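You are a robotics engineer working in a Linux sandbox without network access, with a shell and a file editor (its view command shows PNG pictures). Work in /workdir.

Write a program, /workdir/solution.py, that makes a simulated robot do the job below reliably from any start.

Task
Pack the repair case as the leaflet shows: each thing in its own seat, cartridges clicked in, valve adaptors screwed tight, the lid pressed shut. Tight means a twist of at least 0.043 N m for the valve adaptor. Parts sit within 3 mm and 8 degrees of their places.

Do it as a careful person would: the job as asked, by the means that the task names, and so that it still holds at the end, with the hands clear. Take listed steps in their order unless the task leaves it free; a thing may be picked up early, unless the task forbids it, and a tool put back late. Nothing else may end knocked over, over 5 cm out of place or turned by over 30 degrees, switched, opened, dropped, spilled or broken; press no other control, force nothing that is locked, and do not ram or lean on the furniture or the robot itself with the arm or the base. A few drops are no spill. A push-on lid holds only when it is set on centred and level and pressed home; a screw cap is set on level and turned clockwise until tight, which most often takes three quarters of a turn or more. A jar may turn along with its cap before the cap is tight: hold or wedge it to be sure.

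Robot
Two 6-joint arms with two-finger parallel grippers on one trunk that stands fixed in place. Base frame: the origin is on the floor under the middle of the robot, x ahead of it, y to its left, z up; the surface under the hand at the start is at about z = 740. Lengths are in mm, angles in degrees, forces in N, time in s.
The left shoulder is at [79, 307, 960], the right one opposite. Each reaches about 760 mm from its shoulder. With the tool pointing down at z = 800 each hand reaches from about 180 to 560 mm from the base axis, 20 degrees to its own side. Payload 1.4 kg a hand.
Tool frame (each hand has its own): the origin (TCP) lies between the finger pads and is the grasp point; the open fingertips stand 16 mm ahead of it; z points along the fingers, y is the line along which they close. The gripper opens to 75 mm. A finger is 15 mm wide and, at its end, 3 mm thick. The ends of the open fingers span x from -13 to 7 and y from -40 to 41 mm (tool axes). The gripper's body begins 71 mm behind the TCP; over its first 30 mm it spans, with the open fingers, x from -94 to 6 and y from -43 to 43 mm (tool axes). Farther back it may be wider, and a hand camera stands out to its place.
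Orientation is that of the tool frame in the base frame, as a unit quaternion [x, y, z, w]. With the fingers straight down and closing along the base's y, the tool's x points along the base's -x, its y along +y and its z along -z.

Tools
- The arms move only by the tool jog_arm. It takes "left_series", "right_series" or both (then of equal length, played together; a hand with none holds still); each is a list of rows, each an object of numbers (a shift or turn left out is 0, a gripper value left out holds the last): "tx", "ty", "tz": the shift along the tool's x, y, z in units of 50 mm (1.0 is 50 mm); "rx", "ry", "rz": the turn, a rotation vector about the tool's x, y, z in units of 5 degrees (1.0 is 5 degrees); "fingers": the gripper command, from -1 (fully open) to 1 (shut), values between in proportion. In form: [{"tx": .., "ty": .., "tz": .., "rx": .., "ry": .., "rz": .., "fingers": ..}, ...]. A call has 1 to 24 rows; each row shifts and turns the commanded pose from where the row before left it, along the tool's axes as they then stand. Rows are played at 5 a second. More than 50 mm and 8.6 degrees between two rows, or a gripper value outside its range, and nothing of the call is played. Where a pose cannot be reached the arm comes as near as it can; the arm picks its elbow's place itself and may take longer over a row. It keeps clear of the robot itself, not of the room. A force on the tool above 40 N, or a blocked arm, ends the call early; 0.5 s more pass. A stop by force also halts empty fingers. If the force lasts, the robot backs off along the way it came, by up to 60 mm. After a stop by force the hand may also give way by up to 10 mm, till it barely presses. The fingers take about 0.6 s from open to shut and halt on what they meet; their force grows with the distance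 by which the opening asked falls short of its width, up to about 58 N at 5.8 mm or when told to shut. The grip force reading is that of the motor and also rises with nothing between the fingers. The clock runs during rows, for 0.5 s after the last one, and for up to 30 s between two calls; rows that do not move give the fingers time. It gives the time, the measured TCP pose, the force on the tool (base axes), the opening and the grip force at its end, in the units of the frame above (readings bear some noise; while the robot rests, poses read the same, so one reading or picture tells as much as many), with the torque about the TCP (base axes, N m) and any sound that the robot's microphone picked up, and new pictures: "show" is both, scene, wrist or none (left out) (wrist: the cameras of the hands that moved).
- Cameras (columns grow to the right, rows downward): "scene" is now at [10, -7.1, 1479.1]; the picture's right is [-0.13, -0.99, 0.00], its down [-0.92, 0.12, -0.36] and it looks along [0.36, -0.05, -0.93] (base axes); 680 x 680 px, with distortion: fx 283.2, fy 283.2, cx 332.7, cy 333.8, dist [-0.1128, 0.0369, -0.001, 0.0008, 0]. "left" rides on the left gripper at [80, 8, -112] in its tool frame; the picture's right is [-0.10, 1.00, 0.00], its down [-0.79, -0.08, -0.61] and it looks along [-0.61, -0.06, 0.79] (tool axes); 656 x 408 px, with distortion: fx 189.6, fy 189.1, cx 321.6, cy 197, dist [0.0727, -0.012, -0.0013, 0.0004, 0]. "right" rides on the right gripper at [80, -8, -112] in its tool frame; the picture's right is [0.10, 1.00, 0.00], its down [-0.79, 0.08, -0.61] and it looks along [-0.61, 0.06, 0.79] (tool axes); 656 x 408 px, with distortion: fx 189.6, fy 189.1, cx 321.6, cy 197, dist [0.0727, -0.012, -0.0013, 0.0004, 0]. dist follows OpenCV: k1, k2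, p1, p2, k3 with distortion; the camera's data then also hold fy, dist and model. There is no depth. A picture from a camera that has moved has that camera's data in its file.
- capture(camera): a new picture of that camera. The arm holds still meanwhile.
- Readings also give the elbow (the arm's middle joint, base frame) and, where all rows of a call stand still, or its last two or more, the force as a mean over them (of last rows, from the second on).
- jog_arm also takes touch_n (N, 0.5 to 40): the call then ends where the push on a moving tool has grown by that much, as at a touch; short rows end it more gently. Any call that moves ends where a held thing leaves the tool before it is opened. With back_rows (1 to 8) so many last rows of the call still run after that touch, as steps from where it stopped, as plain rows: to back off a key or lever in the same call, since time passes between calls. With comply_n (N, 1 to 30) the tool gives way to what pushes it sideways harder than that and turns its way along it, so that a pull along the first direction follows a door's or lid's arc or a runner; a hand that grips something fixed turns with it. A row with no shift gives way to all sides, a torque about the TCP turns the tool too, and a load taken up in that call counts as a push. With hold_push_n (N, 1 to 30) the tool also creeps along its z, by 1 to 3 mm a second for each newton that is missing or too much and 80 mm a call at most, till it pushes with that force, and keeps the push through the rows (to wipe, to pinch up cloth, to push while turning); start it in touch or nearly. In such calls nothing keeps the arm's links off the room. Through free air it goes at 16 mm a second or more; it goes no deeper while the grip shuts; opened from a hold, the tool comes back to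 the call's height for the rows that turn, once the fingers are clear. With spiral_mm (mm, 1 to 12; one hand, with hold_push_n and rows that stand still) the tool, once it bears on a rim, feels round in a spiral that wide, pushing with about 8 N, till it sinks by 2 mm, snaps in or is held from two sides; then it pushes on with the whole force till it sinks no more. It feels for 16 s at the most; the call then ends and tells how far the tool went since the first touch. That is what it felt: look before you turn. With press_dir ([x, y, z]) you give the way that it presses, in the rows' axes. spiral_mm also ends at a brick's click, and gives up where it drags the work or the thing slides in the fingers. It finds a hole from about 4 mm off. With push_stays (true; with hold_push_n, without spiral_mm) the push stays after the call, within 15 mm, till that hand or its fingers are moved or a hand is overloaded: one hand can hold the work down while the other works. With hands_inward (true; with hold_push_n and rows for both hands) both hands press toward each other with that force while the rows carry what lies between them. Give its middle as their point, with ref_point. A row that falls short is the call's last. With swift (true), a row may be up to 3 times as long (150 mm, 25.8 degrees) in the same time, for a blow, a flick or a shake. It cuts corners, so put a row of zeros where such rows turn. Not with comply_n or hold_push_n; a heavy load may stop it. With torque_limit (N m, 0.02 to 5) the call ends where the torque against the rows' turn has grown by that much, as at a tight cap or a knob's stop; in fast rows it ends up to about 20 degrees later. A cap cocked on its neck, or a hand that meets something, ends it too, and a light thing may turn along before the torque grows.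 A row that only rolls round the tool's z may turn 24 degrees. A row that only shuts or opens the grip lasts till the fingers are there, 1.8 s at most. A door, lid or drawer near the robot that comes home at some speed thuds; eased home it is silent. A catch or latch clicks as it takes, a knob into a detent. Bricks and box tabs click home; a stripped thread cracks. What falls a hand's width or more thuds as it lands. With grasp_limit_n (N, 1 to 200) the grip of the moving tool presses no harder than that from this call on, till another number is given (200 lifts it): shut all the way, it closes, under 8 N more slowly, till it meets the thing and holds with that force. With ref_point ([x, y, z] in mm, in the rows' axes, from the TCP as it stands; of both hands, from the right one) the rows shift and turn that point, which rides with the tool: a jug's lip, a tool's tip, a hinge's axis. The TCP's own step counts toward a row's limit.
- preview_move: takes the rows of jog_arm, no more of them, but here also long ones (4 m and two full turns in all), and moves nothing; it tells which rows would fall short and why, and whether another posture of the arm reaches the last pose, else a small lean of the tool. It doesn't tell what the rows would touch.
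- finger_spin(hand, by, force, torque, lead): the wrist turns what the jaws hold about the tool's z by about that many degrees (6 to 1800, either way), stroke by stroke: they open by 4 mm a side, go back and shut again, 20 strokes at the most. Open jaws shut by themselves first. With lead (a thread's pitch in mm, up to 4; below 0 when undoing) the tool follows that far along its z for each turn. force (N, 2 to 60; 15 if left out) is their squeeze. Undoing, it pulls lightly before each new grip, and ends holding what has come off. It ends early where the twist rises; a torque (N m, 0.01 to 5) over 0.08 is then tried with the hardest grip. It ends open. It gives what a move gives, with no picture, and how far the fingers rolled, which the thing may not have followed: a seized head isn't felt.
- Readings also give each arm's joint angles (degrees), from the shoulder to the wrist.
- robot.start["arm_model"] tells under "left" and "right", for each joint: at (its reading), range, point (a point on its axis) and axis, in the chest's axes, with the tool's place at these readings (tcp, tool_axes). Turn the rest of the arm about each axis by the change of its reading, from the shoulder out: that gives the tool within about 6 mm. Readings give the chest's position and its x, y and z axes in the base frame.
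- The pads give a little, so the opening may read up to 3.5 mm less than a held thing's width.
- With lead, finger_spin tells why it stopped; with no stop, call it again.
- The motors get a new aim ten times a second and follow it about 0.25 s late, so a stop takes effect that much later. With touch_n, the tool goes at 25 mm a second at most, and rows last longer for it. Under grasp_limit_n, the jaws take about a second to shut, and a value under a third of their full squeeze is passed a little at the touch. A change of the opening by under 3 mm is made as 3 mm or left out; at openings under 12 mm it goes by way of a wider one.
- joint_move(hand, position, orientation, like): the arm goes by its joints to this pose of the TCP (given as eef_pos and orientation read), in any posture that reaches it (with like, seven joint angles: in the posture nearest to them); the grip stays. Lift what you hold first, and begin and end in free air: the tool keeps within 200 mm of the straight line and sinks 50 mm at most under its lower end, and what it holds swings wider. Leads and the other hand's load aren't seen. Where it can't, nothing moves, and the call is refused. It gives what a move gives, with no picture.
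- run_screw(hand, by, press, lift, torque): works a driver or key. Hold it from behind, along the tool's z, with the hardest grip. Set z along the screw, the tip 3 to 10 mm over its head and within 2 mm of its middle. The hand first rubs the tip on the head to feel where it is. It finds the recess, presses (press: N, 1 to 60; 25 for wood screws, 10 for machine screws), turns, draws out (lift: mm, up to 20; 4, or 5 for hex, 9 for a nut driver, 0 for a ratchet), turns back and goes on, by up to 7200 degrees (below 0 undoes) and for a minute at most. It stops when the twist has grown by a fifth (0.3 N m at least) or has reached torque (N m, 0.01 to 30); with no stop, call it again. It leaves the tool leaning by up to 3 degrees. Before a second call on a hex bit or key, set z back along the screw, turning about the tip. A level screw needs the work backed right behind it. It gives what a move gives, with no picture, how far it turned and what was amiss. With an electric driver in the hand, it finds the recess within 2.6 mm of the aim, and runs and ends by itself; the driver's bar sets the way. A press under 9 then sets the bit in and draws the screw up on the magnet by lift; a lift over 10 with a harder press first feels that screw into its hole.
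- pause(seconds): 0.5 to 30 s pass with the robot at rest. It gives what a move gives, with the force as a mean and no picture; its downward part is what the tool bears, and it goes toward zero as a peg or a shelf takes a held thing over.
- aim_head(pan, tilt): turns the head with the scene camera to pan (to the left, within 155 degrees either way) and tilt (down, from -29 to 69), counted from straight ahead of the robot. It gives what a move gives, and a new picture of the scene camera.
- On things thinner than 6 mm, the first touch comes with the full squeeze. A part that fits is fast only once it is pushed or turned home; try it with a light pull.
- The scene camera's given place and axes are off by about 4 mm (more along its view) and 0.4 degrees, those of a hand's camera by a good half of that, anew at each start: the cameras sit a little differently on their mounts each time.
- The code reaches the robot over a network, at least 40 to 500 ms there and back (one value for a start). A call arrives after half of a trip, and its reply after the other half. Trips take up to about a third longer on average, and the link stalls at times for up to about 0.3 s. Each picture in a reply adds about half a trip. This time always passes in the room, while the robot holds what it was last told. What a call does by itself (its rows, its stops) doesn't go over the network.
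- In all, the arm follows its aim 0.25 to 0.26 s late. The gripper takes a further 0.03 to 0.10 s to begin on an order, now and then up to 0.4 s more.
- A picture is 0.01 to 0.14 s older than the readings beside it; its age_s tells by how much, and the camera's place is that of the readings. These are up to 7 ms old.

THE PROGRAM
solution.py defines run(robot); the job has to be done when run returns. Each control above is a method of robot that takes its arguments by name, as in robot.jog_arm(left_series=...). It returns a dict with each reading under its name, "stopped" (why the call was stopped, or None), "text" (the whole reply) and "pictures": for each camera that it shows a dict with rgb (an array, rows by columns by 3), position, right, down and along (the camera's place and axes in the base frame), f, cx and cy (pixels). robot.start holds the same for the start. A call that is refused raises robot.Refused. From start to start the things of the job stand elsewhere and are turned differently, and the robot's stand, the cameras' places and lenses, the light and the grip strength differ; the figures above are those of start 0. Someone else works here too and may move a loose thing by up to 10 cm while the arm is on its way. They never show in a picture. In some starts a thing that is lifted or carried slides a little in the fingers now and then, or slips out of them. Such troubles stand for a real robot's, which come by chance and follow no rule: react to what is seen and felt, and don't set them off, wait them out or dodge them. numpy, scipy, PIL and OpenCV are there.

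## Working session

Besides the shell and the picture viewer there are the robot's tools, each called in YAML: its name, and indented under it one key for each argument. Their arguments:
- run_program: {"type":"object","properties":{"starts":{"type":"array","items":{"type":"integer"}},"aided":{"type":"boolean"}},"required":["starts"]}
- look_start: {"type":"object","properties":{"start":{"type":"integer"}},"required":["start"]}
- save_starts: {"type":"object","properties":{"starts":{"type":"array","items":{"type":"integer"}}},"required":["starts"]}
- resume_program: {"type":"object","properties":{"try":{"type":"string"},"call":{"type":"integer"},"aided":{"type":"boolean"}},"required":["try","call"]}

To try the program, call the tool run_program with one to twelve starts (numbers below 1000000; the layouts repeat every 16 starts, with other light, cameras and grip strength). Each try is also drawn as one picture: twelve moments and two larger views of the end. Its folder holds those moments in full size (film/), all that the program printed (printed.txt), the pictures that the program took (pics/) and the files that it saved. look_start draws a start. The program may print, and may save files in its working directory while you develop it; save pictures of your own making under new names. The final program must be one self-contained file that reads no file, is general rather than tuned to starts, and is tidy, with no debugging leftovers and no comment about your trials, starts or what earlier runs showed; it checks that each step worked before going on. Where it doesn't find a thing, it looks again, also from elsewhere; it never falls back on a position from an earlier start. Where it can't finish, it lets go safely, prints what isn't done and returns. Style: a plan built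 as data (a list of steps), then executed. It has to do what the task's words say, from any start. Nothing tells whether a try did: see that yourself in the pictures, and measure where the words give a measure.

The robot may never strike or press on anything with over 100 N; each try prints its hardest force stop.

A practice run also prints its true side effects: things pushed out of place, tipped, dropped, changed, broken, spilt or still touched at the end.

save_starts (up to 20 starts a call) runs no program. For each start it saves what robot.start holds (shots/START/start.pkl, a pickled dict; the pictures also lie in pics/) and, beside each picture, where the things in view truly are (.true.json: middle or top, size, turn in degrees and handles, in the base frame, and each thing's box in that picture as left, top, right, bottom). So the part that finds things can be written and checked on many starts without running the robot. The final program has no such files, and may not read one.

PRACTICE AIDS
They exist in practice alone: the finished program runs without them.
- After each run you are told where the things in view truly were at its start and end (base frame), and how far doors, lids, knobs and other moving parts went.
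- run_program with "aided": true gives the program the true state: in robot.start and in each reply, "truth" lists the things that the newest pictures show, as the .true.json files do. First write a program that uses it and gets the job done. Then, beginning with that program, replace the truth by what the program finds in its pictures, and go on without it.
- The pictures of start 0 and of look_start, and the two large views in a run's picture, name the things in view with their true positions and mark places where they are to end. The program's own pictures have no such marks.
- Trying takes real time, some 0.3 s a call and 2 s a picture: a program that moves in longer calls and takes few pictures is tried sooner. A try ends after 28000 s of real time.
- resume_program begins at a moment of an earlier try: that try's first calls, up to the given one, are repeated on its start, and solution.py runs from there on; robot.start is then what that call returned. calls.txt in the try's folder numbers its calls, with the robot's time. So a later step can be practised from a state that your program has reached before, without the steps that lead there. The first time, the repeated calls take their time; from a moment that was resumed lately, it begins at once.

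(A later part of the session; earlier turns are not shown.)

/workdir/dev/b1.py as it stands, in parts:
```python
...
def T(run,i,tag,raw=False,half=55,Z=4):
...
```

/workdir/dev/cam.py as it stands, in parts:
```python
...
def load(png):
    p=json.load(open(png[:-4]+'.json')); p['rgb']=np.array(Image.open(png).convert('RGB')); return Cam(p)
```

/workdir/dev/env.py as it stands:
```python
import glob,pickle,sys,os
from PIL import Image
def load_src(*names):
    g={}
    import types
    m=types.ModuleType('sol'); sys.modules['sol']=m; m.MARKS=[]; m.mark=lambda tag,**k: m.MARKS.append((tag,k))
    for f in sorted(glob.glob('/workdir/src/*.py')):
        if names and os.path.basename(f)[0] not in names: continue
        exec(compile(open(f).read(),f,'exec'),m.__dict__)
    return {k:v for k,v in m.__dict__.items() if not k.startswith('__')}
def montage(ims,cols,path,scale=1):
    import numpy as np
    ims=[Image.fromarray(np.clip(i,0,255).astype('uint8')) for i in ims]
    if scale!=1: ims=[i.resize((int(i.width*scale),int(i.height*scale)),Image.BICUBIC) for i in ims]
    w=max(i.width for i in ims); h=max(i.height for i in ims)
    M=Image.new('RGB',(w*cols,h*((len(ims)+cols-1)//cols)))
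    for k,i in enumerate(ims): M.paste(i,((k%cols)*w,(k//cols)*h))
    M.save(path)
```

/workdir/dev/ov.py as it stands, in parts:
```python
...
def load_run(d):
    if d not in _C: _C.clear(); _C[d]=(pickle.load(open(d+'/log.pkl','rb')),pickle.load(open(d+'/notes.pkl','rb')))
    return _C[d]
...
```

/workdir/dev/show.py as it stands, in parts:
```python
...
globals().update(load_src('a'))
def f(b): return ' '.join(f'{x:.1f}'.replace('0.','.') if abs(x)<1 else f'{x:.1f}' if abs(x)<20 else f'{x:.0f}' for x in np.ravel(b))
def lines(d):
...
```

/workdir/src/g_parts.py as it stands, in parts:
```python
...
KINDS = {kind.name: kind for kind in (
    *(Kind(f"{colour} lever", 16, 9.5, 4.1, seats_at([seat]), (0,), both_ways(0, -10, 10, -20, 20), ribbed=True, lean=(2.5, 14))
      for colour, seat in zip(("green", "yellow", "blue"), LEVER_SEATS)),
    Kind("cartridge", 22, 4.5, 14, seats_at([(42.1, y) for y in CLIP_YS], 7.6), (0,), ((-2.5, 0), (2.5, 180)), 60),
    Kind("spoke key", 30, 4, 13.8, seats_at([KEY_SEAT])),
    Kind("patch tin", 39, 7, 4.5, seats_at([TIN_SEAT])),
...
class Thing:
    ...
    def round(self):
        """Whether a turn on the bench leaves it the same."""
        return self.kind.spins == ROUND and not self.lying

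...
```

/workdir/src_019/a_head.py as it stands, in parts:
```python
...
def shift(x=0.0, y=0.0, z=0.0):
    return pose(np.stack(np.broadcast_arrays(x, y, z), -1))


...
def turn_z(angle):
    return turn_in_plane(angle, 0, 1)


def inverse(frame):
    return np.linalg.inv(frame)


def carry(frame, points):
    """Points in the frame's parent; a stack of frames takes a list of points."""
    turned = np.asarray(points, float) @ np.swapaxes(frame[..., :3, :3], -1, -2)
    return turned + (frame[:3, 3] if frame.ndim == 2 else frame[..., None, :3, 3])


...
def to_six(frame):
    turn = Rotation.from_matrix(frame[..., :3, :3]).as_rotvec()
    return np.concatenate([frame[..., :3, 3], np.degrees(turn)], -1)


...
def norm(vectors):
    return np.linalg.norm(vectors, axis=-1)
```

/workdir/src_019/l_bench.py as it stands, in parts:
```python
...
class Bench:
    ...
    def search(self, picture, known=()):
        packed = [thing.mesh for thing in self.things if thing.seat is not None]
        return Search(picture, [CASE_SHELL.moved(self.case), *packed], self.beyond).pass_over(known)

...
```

```bash
cd /workdir/dev; sed -i 's/^def f(b): return /def f(b): return "None" if b is None else /' show.py; python3 show.py ../runs/021_start13 round near lever cartridge -q | sed 's/closed[0-9]* opening=13[^|]*| //g; s/stopped=None//g' | cut -c1-2600; echo; python3 show.py ../runs/021_start11 "pad 2" chalk | cut -c1-900
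```

```text
begin0 kind=look round | 
begin52 kind=bring the case near | goal52 change=-.0 -.0 -.0 place=392 -100 | 
begin52 kind=lay in green lever | plan52 kind=green lever cost=2.0 side=left direct tilt=.0 | shoved79 depth=1.7 went=4.0 2.5 -.3 past=1.8 1.4 corner=1.0 -1.0 | sunk81 elbow=61 lean=.6 gaps=-6.0 -5.3 off=1.0 -.4 -1.6 -.1 .4 .5 | packed84 score=.6 off=-1.0 -1.2 2.6 | 
begin84 kind=lay in yellow lever | plan84 kind=yellow lever cost=3.1 side=left direct tilt=7.5 | shoved107 depth=1.4 went=3.0 2.7 .0 past=1.6 1.2 corner=1.0 -1.0 | sunk109 elbow=64 lean=6.9 gaps=-5.6 -3.9 off=.5 .1 -.7 .6 .8 .1 | packed112 score=.7 off=.6 -.2 -1.6 | 
begin112 kind=lay in blue lever | plan112 kind=blue lever cost=5.0 side=left direct tilt=15.0 | shoved137 depth=1.7 went=2.1 2.1 -.1 past=.6 .5 corner=-1.0 -1.0 | sunk139 elbow=64 lean=14.4 gaps=-4.4 -3.9 off=-1.3 -.3 -.0 .0 .3 .4 | packed142 score=.6 off=-1.0 -1.0 -.7 | 
begin142 kind=click in cartridge 1 | plan142 kind=cartridge cost=1.8 side=right direct tilt=.0 | sunk166 elbow=82 lean=1.1 gaps=-15.3 -15.2 off=-.9 -1.4 -1.5 -.9 -.1 -.2 | trouble193 why=the cartridge cannot be brought over its seat | follow203 score=.0 change=None | plan223 kind=cartridge cost=29 side=left tilt=30 | trouble226 why=the cartridge is not where it was | follow230 score=.1 change=None | plan249 kind=cartridge cost=1.9 side=right direct tilt=.0 | case270 0.09 [-1.3 1.3 7.7 2.5 1.8 1.1] | trouble270 why=the case is not where it was | follow280 score=.0 change=None | plan299 kind=cartridge cost=2.6 side=right direct tilt=.0 | plan304 kind=cartridge cost=1.9 side=right direct tilt=.0 | trouble320 why=the cartridge cannot get to its seat as it is held | follow329 score=.1 change=None | plan348 kind=cartridge cost=9.0 side=right direct tilt=.0 | trouble364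 why=the cartridge has left the fingers | follow370 score=.0 change=None | plan389 kind=cartridge cost=1.9 side=right direct tilt=.0 | case406 0.06 [2.5 -10.3 2.9 -1.0 -.3 1.2] | trouble406 why=the case is not where it was | follow416 score=.0 change=None | 
begin435 kind=click in cartridge 2 | plan435 kind=cartridge cost=2.2 side=right direct tilt=2.4 | trouble440 why=the cartridge is not where it was | follow444 score=.1 change=258 7.8 -.0 -.1 -.0 -171 | trouble463 why=the cartridge does not show | follow467 score=.7 change=-.2 .2 -.1 .0 -.1 -.2 | trouble486 why=the cartridge does not show | follow490 score=.7 change=.1 -.2 -.1 .0 -.1 .2 | trouble509 why=the cartridge does not show | follow513 score=.7 change=-.1 .1 -.1 .0 -.1 -.1 | trouble532 why=the cartridge does not show | follow536 score=.7 change=.0 .1 -.1 .0 -.1 .0 | trouble555 why=the cartridge does not show | follow559 score=.7 change=.0 -.1 -.1 .0 -.1 .0 | 


begin426 kind=lay in brake pad 2 | plan426 kind=brake pad cost=9.9 side=left direct tilt=23 | thing430 0.73 [1.3 4.0 -2.0 .0 -.0 -1.6] | touch433 rise=-.8 elbow=117 lean=22 finely | thing434 0.59 [2.3 .1 -2.8 .0 -.0 -.8] | shut437 opening=39 off=-.3 .2 tips=5.8 | load440 0.57 [-3.2 -2.6 2.4 -11.8 15.0 .0] | held443 0.35 | over443 gap=11.3 change=.0 1.3 .0 -.6 -.1 -1.2 lean=1.2 | held449 0.36 | over449 gap=11.3 change=.0 1.3 .0 -.1 .7 .1 lean=1.2 | held457 0.12/0.22@1 | sunk457 elbow=89 lean=41 gaps=1.2 1.9 off=.1 -.7 6.0 .6 -.8 -.0 | held459 0.44 | over459 gap=9.4 change=.0 .8 .0 5.0 2.2 -.4 lean=2.0 | held462 0.46 | over462 gap=6.2 change=.0 .8 .0 -.6 -.0 .3 lean=2.0 | held466 0.24 | sunk466 elbow=89 lean=40 gaps=-1.6 -.6 off=-.2 .4 3.4 1.7 -1.0 .0 | held468 0.45 | over468 gap=12.6 change=.0 1.9 .0 -8.0 -2.3 .6 lean=1.0 | held473 0.44 | over473 gap=16.7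 change=.0 1.9 .0 .6 .6 -.5 lean=1
begin961 kind=stand in chalk | plan961 kind=chalk cost=12.3 side=left direct tilt=30 | thing967 0.78 [5.3 -.9 -2.0 -.0 -.0 .0] | touch970 rise=-2.7 elbow=72 lean=30 finely | thing971 0.68 [6.4 -2.9 -3.5 -.0 .0 .0] | shut978 opening=11.0 off=.9 -.1 tips=13.3 | load981 0.87 [-1.2 .5 2.5 1.9 7.3 -.0] | held984 0.46 | over984 gap=14.4 change=.0 1.7 .0 -4.8 1.6 .0 lean=.9 | held987 0.53/0.55@1 | over987 gap=17.1 change=.0 1.7 .0 .0 -.8 .0 lean=.8 | held990 0.24/0.32@1 | sunk990 elbow=72 lean=39 gaps=3.5 3.8 off=4.2 -2.2 12.6 -.0 -1.4 .3 | held992 0.57 | over992 gap=17.6 change=.0 1.6 .0 4.1 .5 .0 lean=.6 | held996 0.55 | over996 gap=15.3 change=.0 1.6 .0 .0 .9 .0 lean=.6 | held999 0.21/0.28@1 | sunk999 elbow=72 lean=39 gaps=3.4 3.7 off=4.7 -.9 12.5 .3 -1.3 .5 | held1001 0.55 | over1001 gap=18.4 change=.0 1.7 .0 3.1 -.4 .0 lean=.6 | held1008 0.56 | over1008 gap=16.5 change=.0 1.6 .0 1.1 .2 .0 
```

```bash
cd /workdir/dev; python3 show.py ../runs/021_start1 round near lever cartridge -q | sed 's/closed[0-9]* opening=13[^|]*| //g; s/stopped=None//g' | cut -c1-3000; cat tr.py ov.py b1.py
```

```text
begin0 kind=look round | 
begin56 kind=bring the case near | goal56 change=32 69 -.0 place=410 -135 | plan56 kind=inflator head cost=10.9 side=right tilt=.0 | plan72 kind=brake pad cost=22 side=left tilt=.0 | closed96 opening=2.1 off=.2 .3 .5 | dragged97 short=.9 6.1 .5 | 
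begin100 kind=lay in green lever | pull100 kind=green lever cost=23 tilt=56 way=-65 113 elbow=33 | pin108 rise=.6 joints=9.6 91 21 12.4 98 96 | pin110 rise=1.2 joints=9.6 93 17.4 14.9 98 96 | rest120 off=13.5 -2.0 4.6 kind=green lever score=1.0 | pulled123 off=11.2 -8.8 5.0 kind=green lever score=1.0 | plan127 kind=green lever cost=60 side=left tilt=53 | plan145 kind=green lever cost=23 side=left direct tilt=38 | held169 0.21/0.37@-1 | shoved178 depth=2.2 went=.3 1.4 -.4 past=-1.1 .4 corner=1.0 1.0 | held180 -0.09/0.29@2 | sunk180 elbow=45 lean=36 gaps=-2.1 -1.7 off=-1.0 -.2 2.2 .8 -.1 .4 | shoved195 depth=3.6 went=1.8 1.7 -1.0 past=.5 .9 corner=1.0 1.0 | held197 -0.09/0.19@-7 | sunk197 elbow=41 lean=34 gaps=-5.0 -4.8 off=.3 1.2 -.8 .5 -.0 -.2 | packed200 score=.5 off=5.2 .8 2.6 | 
begin200 kind=lay in yellow lever | plan200 kind=yellow lever cost=21 side=left direct tilt=38 | shoved229 depth=2.1 went=1.8 1.7 -1.1 past=.5 -1.0 corner=1.0 1.0 | held231 -0.05/0.26@2 | sunk231 elbow=58 lean=37 gaps=-2.7 -1.9 off=-.0 -.3 1.8 .6 -.4 .4 | shoved244 depth=1.9 went=2.4 3.4 -1.3 past=1.7 .9 corner=1.0 1.0 | held246 0.07 | sunk246 elbow=54 lean=34 gaps=-4.5 -4.3 off=1.3 .6 -.3 -.0 -.1 .0 | packed249 score=.6 off=1.7 -.1 -.3 | 
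begin249 kind=lay in blue lever | plan249 kind=blue lever cost=21 side=right direct tilt=38 | shoved280 depth=1.9 went=3.9 1.1 -.9 past=1.6 .3 corner=-1.0 1.0 | sunk282 elbow=118 lean=37 gaps=-4.5 -4.4 off=-1.7 -.0 -.4 .3 -.0 .4 | packed285 score=.7 off=.8 -.3 -1.3 | 
begin285 kind=click in cartridge 1 | plan285 kind=cartridge cost=1.8 side=right direct tilt=.0 | plan289 kind=cartridge cost=3.9 side=right direct tilt=.0 | sunk309 elbow=112 lean=2.2 gaps=-13.7 -13.2 off=-.3 .5 .2 1.0 .5 .2 | sunk328 elbow=113 lean=1.8 gaps=-14.3 -14.2 off=.3 .6 -.6 .6 .2 .2 | sunk349 elbow=113 lean=1.7 gaps=-14.4 -14.2 off=.1 .5 -.6 .2 .2 .0 | sunk370 elbow=114 lean=1.8 gaps=-14.6 -14.4 off=-1.2 .4 -.8 -.2 .3 -.0 | sunk395 elbow=114 lean=1.5 gaps=-14.5 -14.4 off=-.1 .3 -.8 -.6 -.1 .0 | held414 0.30/0.45@1 | sunk414 elbow=115 lean=1.8 gaps=-14.6 -14.5 off=-1.0 .3 -.9 -.9 .1 .1 | held426 0.26/0.46@1 | sunk436 elbow=113 lean=1.9 gaps=-14.9 -14.8 off=-1.9 .3 -1.1 .4 -.2 .1 | trouble447 why=the cartridge does not go into its seat | follow456 score=.9 change=.2 1.7 -.1 .1 -.0 -.1 | plan456 kind=cartridge cost=4.0 side=right direct tilt=.0 | sunk482 elbow=114 lean=1.8 gaps=-14.0 -13.6 off=-.8 .1 -.2 -.2 .5 -.1 | packed487 score=.7 off=.2 .3 1.1 | 
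begin487 kind=click in cartridge 2 | plan487 kind=cartridge cost=1.8 side=right direct tilt=.0 | plan490 kind=cartridge cost=3.3 side=right direct tilt=.0 | sunk514 elbow=102 lean=.9 gaps=-14.4 -14.2 off=-.3 .5 -.6 .6 -.3 .1 | sunk532 elbow=102 lean=.9 gaps=-14.8 -14.6 off=-.4 .9 -1.0 .4 -.2 .2 | sunk552 elbow=103 lean=.3 gaps=-15.0 -14.4 off=.6 .8 -.9 -.2 -.7 .1 | held564 0.38/0.51@1 | sunk571 elbow=102 lean=1.2 gaps=-15.5 -15.5 off=.4 .7 -1.8 .7 -.0 -.2 | sunk594 elbow=102 lean=1.2 gaps=-15.7 -15.6 off=-.5 .6 -2.0 .3 .2 -.0 | sunk613 elbow=103 lean=.6 gaps=-15.9 -15.5 off=.9 .6 -2.0 .1 -.4 -.0 | sunk634 elbow=103 lean=1.4 gaps=-15.7 -15.5 off=-1.7 .5 -1.9 -.3 .3 .1 | trouble645 why=the cartridge does not go into its seat | follow654 score=.8 change=.4 2.0 -.1 .1 -.0 -.0 | plan654 kind=cartridge cost=6.3 side=right direct tilt=7.5 | plan658 kind=cartridge cost=5.4 side=right direct tilt=7.5 | sunk687 elbow=87 lean=6.2 gaps=-14.4 -13.8 off=-.4 .5 -.5 -.3 .7 -.1 | sunk709 elbow=88 lean=6.0 gaps=-15.1 -14.7 off=.1 .5 -1.3 -.7 .5 .1 | sunk730 elbow=88 lean=5.8 gaps=-15.1 -14.8 off=.3 .5 -1.3 -.8 .3 -.1 | sunk755 elbow=89 lean=6.4 gaps=-15.0 -14.3 off=-1.8 .5 -1.1 -1.1 .8 .0 | held777 0.26/0.38@1 | sunk777 elbow=89 lean=5.8 gaps=-15.0 -14.8 off=-.1 .5 -1.3 -1.2 .3 .1 | held802 0.21/0.35@1 | sunk802 elbow=89 lean=6.2 gaps=-15.3 -14.9 off=-.4 -.7 -1.4 -2.0 .4 -.0 | held820 0.26/0.39@1 | sunk829 elbow=87 lean=4.7 gaps=-15.0 -14.8 off=-2.3 .1 -1.2 .8 .3 .1 | trouble840 why=the cartridge does not go into its seat | follow850 score=.9 change=1.7 1.7 -.1 .1 -.0 .0 | plan850 kind=cartridge cost=8.8 side=right direct tilt=.0 | sunk876 elbow=92 lean=1.3 gaps=-14.3 -14.0 off=.6 .5 -.5 -.4 .3 -.0 | case888 0.60 [10.4 -3.9 3.4 -5.3 -4.2 .8] | case890 0.57 [-1.4 4.0 1.9 -1.8 -.5 1.1] | case892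 0.54 [-1.1 5.2 -.4 -2.1 -.6 1.7] | case894 0.51 [.7 4.5 1.0 -2.1 -.3 1.7] | held894 0.04/0.13@2 | case900 0.47 [-5.9 18.3 11.5 -.0 -.0 -1.3] | case902 0.51 [-1.2 7.1 4.8 -.6 -.3 -.3] | case904 0.49 [-1.4 6.6 .6 -2.7 -2.3 .8] | case906 0.49 [-5.4 13.0 9.3 .7 1.8 -.3] | held906 0.09/0.15@7 | case918 0.52 [1.5 4.0 4.7 -2.7 -4.6 .0] | case920 0.53 [-.7 2.6 7.8 -2.7 -3.3 -.0] | case922 0.49 [-5.3 3.6 6.4 -3.9 -3.5 .8] | case924 0.40 [-5.2 4.0 .2 -5.5 -1.8 1.1] | trouble924 why=the case is not where it was | follow934 score=.0 change=None | goal934 change=.0 -.0 .0 place=325 -159 | goal934 change=.0 -.0 .0 place=325 -159 | goal934 change=.0 -.0 .0 place=325 -159 | goal934 change=.0 -.0 .0 place=325 -159 | goal934 change=.0 -.0 .0 place=325 -159 | goal934 change=.0 -.0 .0 place=325 -159 | goal934 change=.0 -.0 .0 place=325 -159 | goal934 change=.0 -.0 .0 place=325 -159 | goal934 change=.0 -.0 .0 place=325 -159 | goal934 change=.0 -.0 .0 place=325 -159 | goal934 change=.0 -.0 .0 place=325 -159 | goal934 change=.0 -.0 .0 place=325 -159 | trouble934 why=the cartridge does not come to hand | follow935 score=.0 change=None | goal955 change=.0 -.0 .0 place=325 -159 | goal955 change=.0 -.
from ov import *
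def truth_at(log,i):
    r=log[i][2]
    return r.get('truth') if isinstance(r,dict) else None
if __name__=='__main__':
    log,notes=load_run(sys.argv[1])
    for i in map(int,sys.argv[2:]):
        T=truth_at(log,i); print(i,[t for t in T if 'lever' in t['name'] or 'case' in t['name']] if T else None)
from env import *
import numpy as np, cv2
np.set_printoptions(linewidth=220,suppress=True,precision=1)
globals().update(load_src())
_C={}
def load_run(d):
    if d not in _C: _C.clear(); _C[d]=(pickle.load(open(d+'/log.pkl','rb')),pickle.load(open(d+'/notes.pkl','rb')))
    return _C[d]
def unpack(d): return {**d,'rgb':cv2.imdecode(np.frombuffer(d['rgb'],np.uint8),1)[...,::-1]} if isinstance(d['rgb'],bytes) else d
def pic_at(log,i,side):
    for j in range(i,-1,-1):
        r=log[j][2]
        if isinstance(r,dict) and side in r.get('pictures',{}): return Picture(unpack(r['pictures'][side])),r
def outline(img,P,mesh,col,Z,lo):
    Q=object.__new__(Picture); vars(Q).update(vars(P)); Q.matrix=P.matrix.copy(); Q.matrix[:2]*=Z; Q.matrix[:2,2]+=(Z-1)/2-np.array(lo)*Z; Q.height,Q.width=img.shape[:2]
    d=draw(Q,mesh.moved(inverse(P.camera)),2,1)
    if d is None: return
    g=(d.colour.sum(2)/3+200*d.cover).astype(np.float32); e=(np.abs(cv2.Sobel(g,-1,1,0,ksize=1))+np.abs(cv2.Sobel(g,-1,0,1,ksize=1)))>22
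    e=e&(d.cover>0.5)
    img[d.window][e]=0.4*img[d.window][e]+0.6*np.array(col)
def tile(P,centre,meshes,half=55,Z=3,text='',gamma=0.75):
    c=P.pixels(carry(inverse(P.camera),centre)); lo=np.clip(np.rint(c-half).astype(int),0,[P.width-2*half,P.height-2*half])
    img=cv2.resize(P.rgb[lo[1]:lo[1]+2*half,lo[0]:lo[0]+2*half],None,fx=Z,fy=Z,interpolation=cv2.INTER_CUBIC); img=255*(np.clip(img,0,255)/255)**gamma
    for m,col in meshes: outline(img,P,m,col,Z,lo)
    img=np.clip(img,0,255).astype(np.uint8); cv2.putText(img,text,(3,13),0,0.45,(255,255,0),1); return img
def tiles(d,ids,case=False,half=55,Z=3,raw=False):
    log,notes=load_run(d); out=[]
    for t,i,k in notes:
        if i in ids and 'camera' in k:
            P,r=pic_at(log,i,k['side']); P.camera=k['camera']; K=KINDS[k['kind']]
            ms=[(K.mesh.moved(k['found']),(255,0,255))]+([(CASE_MESH.moved(k['case']),(0,255,255))] if case and 'case' in k else [])
            c=carry(k['found'],K.centre)
            if raw: out.append(tile(P,c,[],half,Z,f"{t}{i}"))
            out.append(tile(P,c,ms,half,Z,f"{t}{i} {k['score']:.2f}"))
    return out
if __name__=='__main__':
    a=sys.argv; ids=[int(x) for x in a[2:] if x.isdigit()]
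    montage(tiles(a[1],ids,'case' in a,raw='raw' in a),4,'/workdir/v/ov.png')
from ov import *
def T(run,i,tag,raw=False,half=55,Z=4):
    log,notes=load_run('../runs/'+run)
    k=next(k for t,j,k in notes if j==i and t==tag)
    P,r=pic_at(log,i,k['side']); P.camera=k['camera']; K=KINDS[k['kind']]
    case=k.get('case')
    if case is None and tag=='height':
        case=None
    ms=[] if raw else [(K.mesh.moved(k['found']),(255,0,255))]+([(CASE_MESH.moved(case),(0,255,255))] if case is not None else [])
    return tile(P,carry(k['found'],K.centre),ms,half,Z,f'{run[4:]} {tag}{i}')
if __name__=='__main__':
    montage([T('020_start12',933,'height',1,40,4),T('020_start12',933,'height',0,40,4),T('020_start6',830-4,'height',1,40,4),T('020_start6',826,'height',0,40,4),
    T('020_start12',300,'held',1,80,2),T('020_start12',300,'held',0,80,2),T('020_start12',224,'load',1,80,2),T('020_start12',224,'load',0,80,2)],4,'/workdir/v/ov.png')
```

```bash
cd /workdir/dev; cat > snd.py <<'EOF'
from ov import *
import re
for run in sys.argv[1:]:
    log,notes=load_run('../runs/'+run); out=[]
    for i,(n,k,r) in enumerate(log):
        if isinstance(r,dict):
            t=r.get('text','')
            m=[l for l in t.split('\n') if re.search('sound|heard|click|snap|thud',l)]
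            if m: out.append(f"{i}:{' '.join(m)[:70]}")
            if r.get('stopped') and 'torque grew' not in r['stopped']: out.append(f"{i}:STOP {r['stopped'][:110]}")
        else: out.append(f'{i}:REFUSED {r[:80]}')
    print(run,' | '.join(out)[:2500]); print()
EOF
python3 snd.py 021_start5 021_start11 021_start13 021_start1
```

```text
021_start5 352:heard: snap | 381:heard: snap | 1041:heard: snap | 1041:STOP stopped in row 9 (right hand): the arm was blocked; the commanded pose is now the measured one

021_start11 233:heard: snap | 274:heard: snap | 1587:STOP stopped in row 2 (right hand): the force on the tool passed its limit at 57 N (the readings are from after the | 1756:STOP stopped in row 1 (right hand): the force on the tool passed its limit at 40 N (the readings are from after the

021_start13 165:heard: snap | 195:heard: thud, thud | 197:heard: pop | 322:heard: snap | 355:STOP stopped in row 6 (right hand): the force on the tool passed its limit at 44 N (the readings are from after the | 364:STOP stopped in row 8 (right hand): the held thing left the tool; the commanded pose is now the measured one | 404:heard: pop | 1235:heard: thud, thud, thud | 1417:STOP stopped in row 9 (left hand): the arm was blocked; the commanded pose is now the measured one | 1845:STOP stopped in row 7 (right hand): the force on the tool passed its limit at 40 N (the readings are from after the | 1882:STOP stopped in row 6 (right hand): the force on the tool passed its limit at 42 N (the readings are from after the

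021_start1 483:heard: snap | 875:heard: snap | 895:heard: thud, thud | 2165:STOP stopped in row 10 (right hand): the force on the tool passed its limit at 47 N (the readings are from after th
```

```bash
cd /workdir/dev; python3 - <<'EOF'
from b1 import *
log,notes=load_run('../runs/021_start1')
print([(t,i,round(k.get('score',0),2),k.get('scores')) for t,i,k in notes if 285<=i<=880 and t in('load','thing')])
H=[i for t,i,k in notes if t=='held' and i in(309,482,514,687,876)]
L=[i for t,i,k in notes if t=='load' and 285<i<880]
print(H,L)
montage([T('021_start1',i,'held',1,90,2) for i in (309,482,514,876)]+[T('021_start1',i,'held',0,90,2) for i in (309,482,514,876)],4,'/workdir/v/ov.png')
EOF
```

```text
[('thing', 289, 0.76, [0.74, 0.74, 0.76, 0.76]), ('thing', 291, 0.76, [0.76, 0.75, 0.75, 0.76]), ('thing', 295, 0.75, [0.75]), ('load', 302, 0.57, None), ('load', 428, 0.55, None), ('thing', 459, 0.74, [0.74, 0.74, 0.6, 0.67]), ('thing', 463, 0.8, [0.8]), ('load', 469, 0.58, None), ('thing', 490, 0.75, [0.74, 0.74, 0.75, 0.75]), ('thing', 492, 0.75, [0.75, 0.73, 0.74, 0.75]), ('thing', 496, 0.76, [0.76]), ('load', 501, 0.58, None), ('load', 566, 0.57, None), ('thing', 658, 0.67, [0.68, 0.68, 0.67, 0.59]), ('thing', 660, 0.65, [0.65, 0.67, 0.67, 0.59]), ('thing', 664, 0.62, [0.62]), ('load', 672, 0.6, None), ('load', 822, 0.62, None), ('thing', 853, 0.74, [0.74, 0.74, 0.75, 0.75]), ('thing', 857, 0.74, [0.74]), ('load', 866, 0.68, None)]
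[309, 482, 514, 687, 876] [302, 428, 469, 501, 566, 672, 822, 866]
```

View /workdir/v/ov.png

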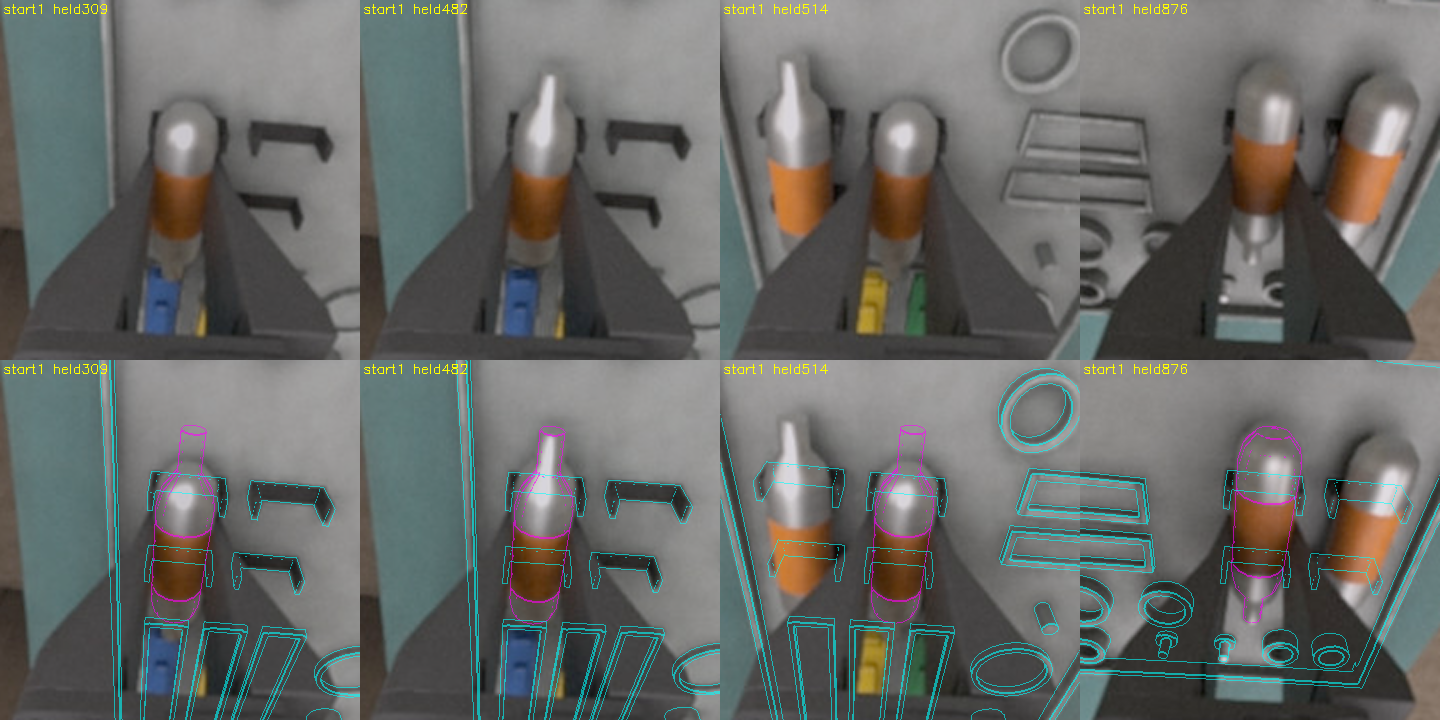

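```bash
cd /workdir/dev; python3 - <<'EOF'
from b1 import *
R='021_start11'
montage([T(R,981,'load',1,50,3),T(R,981,'load',0,50,3),T(R,987,'held',0,50,3),T(R,990,'held',1,50,3),T(R,990,'held',0,50,3),
T(R,440,'load',1,50,3),T(R,440,'load',0,50,3),T(R,449,'held',0,50,3),T(R,497,'held',0,50,3),T(R,500,'packed',1,50,3),
T(R,375,'held',0,50,3) if 0 else T(R,377,'held',1,50,3),T(R,377,'held',0,50,3),T(R,423,'held',1,50,3),T(R,423,'held',0,50,3),T(R,1185,'packed',1,50,3)],5,'/workdir/v/ov.png')
log,notes=load_run('../runs/'+R)
for t,i,k in notes:
    if t=='held' and i in (987,990): print(i,k['found'][:3,3],k['case'][:3,3]); 
print(log[990][2]['left_joint angles'],log[990][2]['left_eef_pos'],log[990][2]['left_elbow'])
EOF
```

```text
987 [ 319.5 -235.6  772.3] [ 383.2 -109.2  740. ]
990 [ 316.7 -234.9  758.6] [ 382.7 -109.3  740. ]
[64.6, 55.9, 0.0, 72.6, 11.6, 90.5, 3.4] [311.2, -231.7, 789.7] [161.8, 83.9, 1108.1]
```

View /workdir/v/ov.png

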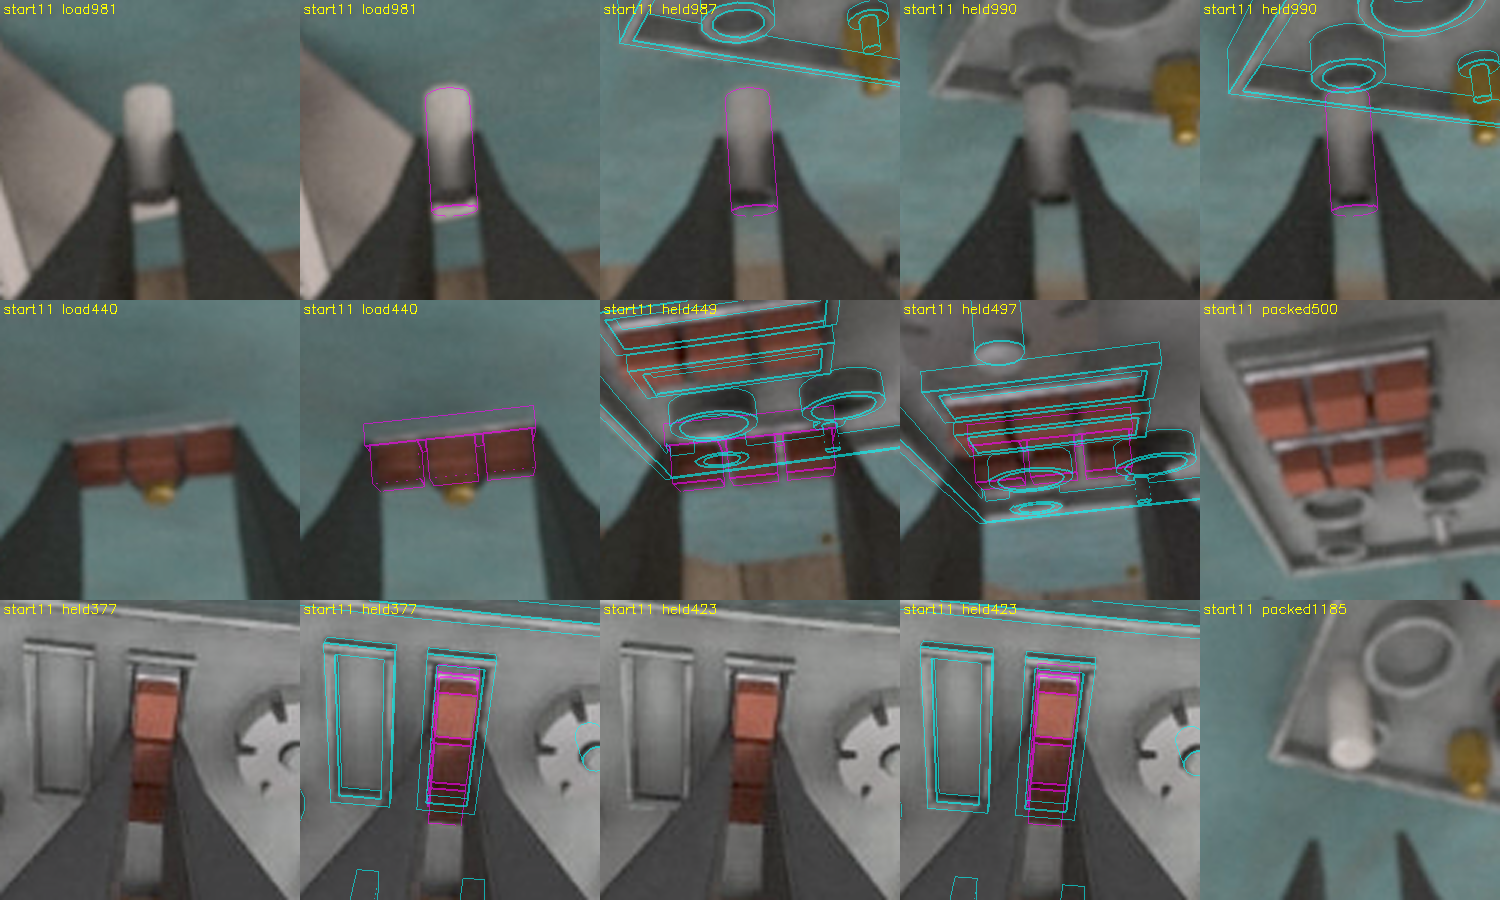

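```bash
cd /workdir/dev; cat > gp.py <<'EOF'
from show import *
import re
kind=sys.argv[1]
for run in sys.argv[2:]:
    on=False; out=[]
    for t,i,k in pickle.load(open('../runs/'+run+'/notes.pkl','rb')):
        if t=='begin': on=kind in k['kind']; out+=['\n'+run[4:]]*on
        if not on: continue
        if t=='shut': out.append(f"tips{k['tips']:.1f}")
        if t=='touch': out.append(f"rise{k['rise']:.1f}")
        if t=='plan': out.append(f"P{k['tilt']:.0f}")
        if t=='load':
            e=k['found']@inverse(k['guess']); c=k['guess'][:3,3]; g=inverse(k['found'])@k['tool']
            out.append(f"load{k['score']:.2f}[{f(np.r_[carry(e,c)-c][2])} {norm(to_six(e)[3:]):.0f}deg]")
        if t=='sunk': out.append(f"G{np.mean(k['gaps']):.1f}")
        if t=='packed': out.append(f"pk{k['score']:.2f}[{f(k['off'])}]")
    print(' '.join(out),end='')
print()
EOF
for k in pad cell chalk head pot tin key tape; do echo "== $k"; python3 gp.py $k 020_start3 020_start6 020_start8 020_start12 021_start5 021_start11 021_start13 | cut -c1-200 | grep G; done
```

```text
== pad
start5 P0 rise-0.6 tips5.8 load0.76[.1 1deg] G-1.5 G-1.4 G-2.9 pk0.64[.6 -.1 -1.3] 
start5 P53 rise-0.4 tips0.3 P0 rise-0.9 tips5.7 load0.78[-.1 2deg] G-1.7 G-1.4 G1.4 G-3.8 pk0.64[-.1 -.2 -2.1]
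start11 P0 rise-0.9 tips7.8 load0.80[.3 1deg] G-2.0 G2.2 G-1.7 G1.8 G-0.7 G-3.4 pk0.56[.5 .0 -1.5] 
start11 P23 rise-0.8 tips5.8 load0.57[2.4 19deg] G1.5 G-1.1 G2.4 G-3.5 pk0.78[-.4 -.3 -.7]
start13 P23 rise-3.2 tips5.9 load0.75[1.6 19deg] G0.3 G0.1 G2.4 load0.74[2.5 0deg] G-2.1 load0.74[-1.7 1deg] G3.4 G2.2 P0 rise3.8 tips0.1 P0 rise0.2 tips6.3 load0.77[.3 2deg] P0 rise-0.2 tips6.0 load0
start13 P38 rise3.7 tips0.3 P0 rise1.8 tips6.4 load0.83[.1 1deg] G-1.9 G-4.2 pk0.62[-.1 .6 -2.2]
== cell
start5 P23 rise-0.4 tips12.1 load0.70[.1 1deg] G-9.2 pk0.55[-.5 .1 -1.1] 
start5 P8 rise1.1 tips11.2 load0.90[.0 0deg] G-10.7 pk0.73[.4 -1.1 .4]
start11 P0 rise-0.4 tips10.9 load0.80[-.0 2deg] G-10.2 pk0.57[.7 -.9 -1.2] 
start11 P0 rise0.1 tips0.0 P0 rise0.1 tips10.6 load0.69[.0 3deg] G-10.6 pk0.75[.5 -1.2 .4]
start13 P0 P0 P0 rise3.3 tips-0.1 P0 P0 P0 rise0.1 tips10.3 load0.76[.0 2deg] G-11.5 pk0.56[1.0 -.3 -1.7] 
start13 P0 P0 P7 rise0.3 tips-0.1 P23 P30 P30 P0 rise-37.0 tips11.7 P53 rise-6.7 tips35.4 P0 rise1.5 tips11.2 load0.71[-.0 1deg] G-2.3 G-2.5 G-2.4 G-2.5 G-2.4 G-3.0 load0.71[.1 1deg] G-2.5 P0 rise-45.
== chalk
start5 P0 rise0.8 tips12.5 load0.45[.1 0deg] G-12.2 pk0.80[-.5 -.1 -1.8]
start11 P30 rise-2.7 tips13.3 load0.87[2.5 8deg] G3.6 G3.5 G3.5 G3.0 G3.2 G3.3 G3.2 G1.6 P30 rise-0.7 tips12.8 load0.71[5.1 12deg] G2.4 load0.59[6.7 12deg] G0.8 G0.0 load0.60[-1.8 25deg] G2.1 G1.2 G-0
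== head
start5 P0 rise-0.9 tips11.0 load0.70[-.1 2deg] G-9.5 pk0.76[-1.1 1.3 .1]
start11 P0 P0 rise0.5 tips0.1 P0 rise0.2 tips9.3 load0.75[-.1 3deg] G-8.1 pk0.86[-1.3 .7 .5]
== pot
start5 P0 rise1.8 tips10.8 load0.84[-.1 1deg] G-8.9 pk0.77[-.8 .8 -.8]
start11 P0 P0 rise-1.5 tips8.9 load0.82[-.2 2deg] G-8.0 pk0.80[-.3 -1.0 -1.7]
== tin
start5 P0 rise0.6 tips7.6 load0.62[-.4 1deg] G-6.3 pk0.66[-.7 -1.1 -.7]
start11 P0 rise-0.1 tips7.6 load0.63[-.3 2deg] G-5.3 pk0.66[-.7 -.9 -.9]
start13 P0 rise6.1 tips0.0 P0 rise0.7 tips6.4 load0.78[-.6 0deg] G-2.8 pk0.69[1.6 -.5 2.8]
== key
start5 P30 rise-2.3 tips4.5 load0.61[-.2 1deg] G-13.7 pk0.36[1.2 -1.0 -3.2]
start11 P0 rise0.3 tips4.1 load0.62[-.1 2deg] G-14.9 pk0.60[.1 -1.3 .7]
start13 P0 rise4.8 tips0.0 P0 rise0.2 tips3.1 load0.57[.0 2deg] G-15.2 pk0.58[-.8 .6 -.3]
== tape
start5 P0 rise1.9 tips3.9 load0.87[-1.3 2deg] G-11.0 pk0.86[.2 1.1 -2.2]
start11 P0 rise1.9 tips5.1 load0.88[-3.5 2deg] G-12.7 pk0.86[.3 .0 -1.0]
start13 P0 rise1.3 tips4.2 load0.77[-1.9 1deg] G-14.3 load0.79[3.6 0deg] G-10.0 pk0.83[-.5 1.3 1.5]
```

```bash
cd /workdir/dev; cat > tt.py <<'EOF'
from ov import *
def tt(run,word,tag='held',lo=0,hi=9999,only=None):
    log,notes=load_run('../runs/'+run); sunk={i:np.mean(k['gaps']) for t,i,k in notes if t=='sunk'}
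    for t,i,k in notes:
        if t==tag and word in k['kind'] and lo<=i<=hi and (only is None or i in sunk):
            T=log[i][2].get('truth') or []
            c=[x for x in T if 'case' in x['name'] and 'lid' not in x['name']]; p=[x for x in T if word in x['name']]
            if not c or not p: print(i,'no truth',len(c),len(p)); continue
            C=shift(*c[0]['middle'][:2],740)@turn_z(c[0]['turn_deg'] if 'turn_deg' in c[0] else c[0]['turn'])
            mine=carry(inverse(k['case'])@k['found'],KINDS[k['kind']].middle)
            q=min(p,key=lambda x:norm(carry(inverse(C),x['middle'])-mine))
            print(i,'G%.1f'%sunk[i] if i in sunk else '','mine',mine,'true',carry(inverse(C),q['middle']),{a:b for a,b in q.items() if a not in('name','middle','box','size')})
if __name__=='__main__':
    log,notes=load_run('../runs/021_start11'); print(log[377][2]['truth'][:2])
EOF
python3 tt.py
```

```text
[{'name': 'repair case', 'centre': [380.0, -111.0, 751.0], 'size': [288.0, 174.0, 22.0], 'yaw': -93.0, 'tilt': 0, 'foot_top_z': [740.0, 762.0]}, {'name': 'tyre lever', 'centre': [445.0, -38.0, 752.0], 'size': [104.0, 16.0, 13.0], 'yaw': -94.0, 'tilt': 0, 'foot_top_z': [746.0, 759.0]}]
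```

```bash
cd /workdir/dev; sed -i "s/\['middle'\]/['centre']/g; s/c\[0\]\['turn_deg'\] if 'turn_deg' in c\[0\] else c\[0\]\['turn'\]/c[0]['yaw']/; s/not in('name','middle','box','size')/not in('name','centre','box','size','yaw')/" tt.py; python3 - <<'EOF'
from tt import *
tt('021_start11','pad',hi=500); tt('021_start5','pad',only=1); tt('021_start11','chalk',hi=1000); tt('021_start11','cell',only=1)
EOF
```

```text
373  mine [ 30.5 -45.8  35.6] true [ 29.5 -46.5  37. ] {'tilt': 1, 'foot_top_z': [769.0, 784.0]}
375  mine [ 30.7 -40.2  34.7] true [ 30.2 -40.5  36. ] {'tilt': 2, 'foot_top_z': [768.0, 784.0]}
377 G-2.0 mine [ 36.6 -50.5  16. ] true [ 35.7 -51.2  17. ] {'tilt': 2, 'foot_top_z': [749.0, 765.0]}
379  mine [ 33.  -45.2  27.9] true [ 32.4 -44.4  27. ] {'tilt': 0, 'foot_top_z': [759.0, 774.0]}
382 G2.2 mine [ 35.2 -48.8  20.2] true [ 34.6 -48.3  19. ] {'tilt': 2, 'foot_top_z': [751.0, 767.0]}
384  mine [ 32.  -41.7  27.9] true [ 31.3 -42.4  29. ] {'tilt': 1, 'foot_top_z': [761.0, 777.0]}
388  mine [ 32.7 -44.8  27.3] true [ 32.4 -45.4  28. ] {'tilt': 1, 'foot_top_z': [761.0, 776.0]}
390 G-1.7 mine [ 36.5 -51.1  16.3] true [ 35.7 -51.2  17. ] {'tilt': 2, 'foot_top_z': [749.0, 766.0]}
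392  mine [ 33.8 -47.4  27.9] true [ 33.5 -46.3  27. ] {'tilt': 1, 'foot_top_z': [759.0, 775.0]}
397  mine [ 32.6 -43.6  27.2] true [ 32.3 -42.4  26. ] {'tilt': 1, 'foot_top_z': [759.0, 774.0]}
399 G1.8 mine [ 35.1 -48.   19.8] true [ 34.5 -47.3  19. ] {'tilt': 1, 'foot_top_z': [751.0, 767.0]}
401  mine [ 31.4 -40.4  29.5] true [ 31.2 -40.4  30. ] {'tilt': 1, 'foot_top_z': [762.0, 778.0]}
408  mine [ 33.1 -43.   29.8] true [ 32.3 -43.4  31. ] {'tilt': 1, 'foot_top_z': [763.0, 778.0]}
410 G-0.7 mine [ 36.7 -50.2  17.3] true [ 36.7 -50.1  18. ] {'tilt': 2, 'foot_top_z': [750.0, 766.0]}
412  mine [ 33.6 -45.   28. ] true [ 33.4 -44.3  28. ] {'tilt': 0, 'foot_top_z': [760.0, 775.0]}
419  mine [ 32.6 -44.1  27.7] true [ 32.3 -43.4  27. ] {'tilt': 0, 'foot_top_z': [760.0, 775.0]}
423 G-3.4 mine [ 36.4 -51.1  14.6] true [ 35.7 -51.2  14. ] {'tilt': 2, 'foot_top_z': [746.0, 762.0]}
443  mine [ 65.3 -48.6  29.6] true [ 68.7 -49.5  29. ] {'tilt': 20, 'foot_top_z': [759.0, 778.0]}
449  mine [ 66.  -48.   29.9] true [ 69.6 -48.4  29. ] {'tilt': 20, 'foot_top_z': [759.0, 779.0]}
457 G1.5 mine [ 62.8 -49.9  19.5] true [ 65.7 -50.6  19. ] {'tilt': 19, 'foot_top_z': [749.0, 768.0]}
459  mine [ 69.3 -48.   27.9] true [ 68.6 -48.5  28. ] {'tilt': 20, 'foot_top_z': [759.0, 778.0]}
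462  mine [ 64.  -48.5  24.9] true [ 63.6 -48.7  25. ] {'tilt': 19, 'foot_top_z': [756.0, 775.0]}
466 G-1.1 mine [ 61.9 -50.2  16.9] true [ 61.7 -50.8  17. ] {'tilt': 18, 'foot_top_z': [748.0, 766.0]}
468  mine [ 60.3 -47.2  31.4] true [ 65.6 -47.6  30. ] {'tilt': 20, 'foot_top_z': [760.0, 780.0]}
473  mine [ 67.9 -46.1  35.5] true [ 72.5 -46.3  34. ] {'tilt': 22, 'foot_top_z': [765.0, 784.0]}
481 G2.4 mine [ 63.1 -48.2  20.4] true [ 67.6 -48.5  19. ] {'tilt': 20, 'foot_top_z': [750.0, 769.0]}
483  mine [ 73.2 -46.3  30.2] true [ 70.5 -46.4  31. ] {'tilt': 21, 'foot_top_z': [761.0, 781.0]}
490  mine [ 63.6 -47.6  25. ] true [ 61.6 -47.8  26. ] {'tilt': 19, 'foot_top_z': [756.0, 775.0]}
492  mine [ 64.4 -49.5  25.3] true [ 62.7 -49.8  26. ] {'tilt': 19, 'foot_top_z': [757.0, 775.0]}
497 G-3.5 mine [ 61.8 -50.8  14.5] true [ 59.7 -50.9  15. ] {'tilt': 18, 'foot_top_z': [746.0, 765.0]}
499 G-1.5 mine [ 34.9 -50.7  16.5] true [ 34.7 -51.3  19. ] {'tilt': 2, 'foot_top_z': [750.0, 767.0]}
506 G-1.4 mine [ 35.5 -50.8  16.6] true [ 35.7 -50.2  17. ] {'tilt': 2, 'foot_top_z': [749.0, 765.0]}
512 G-2.9 mine [ 35.9 -51.5  15.1] true [ 35.7 -50.2  14. ] {'tilt': 2, 'foot_top_z': [746.0, 762.0]}
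559 G-1.7 mine [ 61.5 -50.5  16.3] true [ 60.7 -50.9  18. ] {'tilt': 3, 'foot_top_z': [750.0, 767.0]}
569 G-1.4 mine [ 61.8 -51.2  16.6] true [ 61.7 -50.8  17. ] {'tilt': 3, 'foot_top_z': [749.0, 765.0]}
575 G1.4 mine [ 61.9 -49.9  19.4] true [ 61.6 -47.8  18. ] {'tilt': 2, 'foot_top_z': [750.0, 766.0]}
579 G-3.8 mine [ 61.8 -50.4  14.2] true [ 61.7 -49.8  14. ] {'tilt': 2, 'foot_top_z': [746.0, 763.0]}
984  mine [125.6 -63.2  44.5] true [127.3 -63.6  42. ] {'tilt': 9, 'foot_top_z': [766.0, 798.0]}
987  mine [128.5 -58.9  47.3] true [130.1 -58.5  45. ] {'tilt': 10, 'foot_top_z': [769.0, 801.0]}
990 G3.6 mine [128.1 -60.7  33.6] true [129.2 -61.5  31. ] {'tilt': 6, 'foot_top_z': [755.0, 787.0]}
992  mine [132.1 -58.5  47.8] true [133.2 -59.4  45. ] {'tilt': 7, 'foot_top_z': [770.0, 801.0]}
996  mine [128.9 -60.7  45.5] true [130.2 -61.5  43. ] {'tilt': 6, 'foot_top_z': [767.0, 799.0]}
999 G3.5 mine [127.7 -59.5  33.5] true [129.2 -60.5  31. ] {'tilt': 5, 'foot_top_z': [755.0, 787.0]}
863 G-10.2 mine [118.1  63.6  19.8] true [118.9  62.2  21. ] {'tilt': 1, 'foot_top_z': [746.0, 776.0]}
910 G-10.6 mine [117.8  36.4  19.4] true [117.8  35.1  21. ] {'tilt': 3, 'foot_top_z': [746.0, 777.0]}
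```

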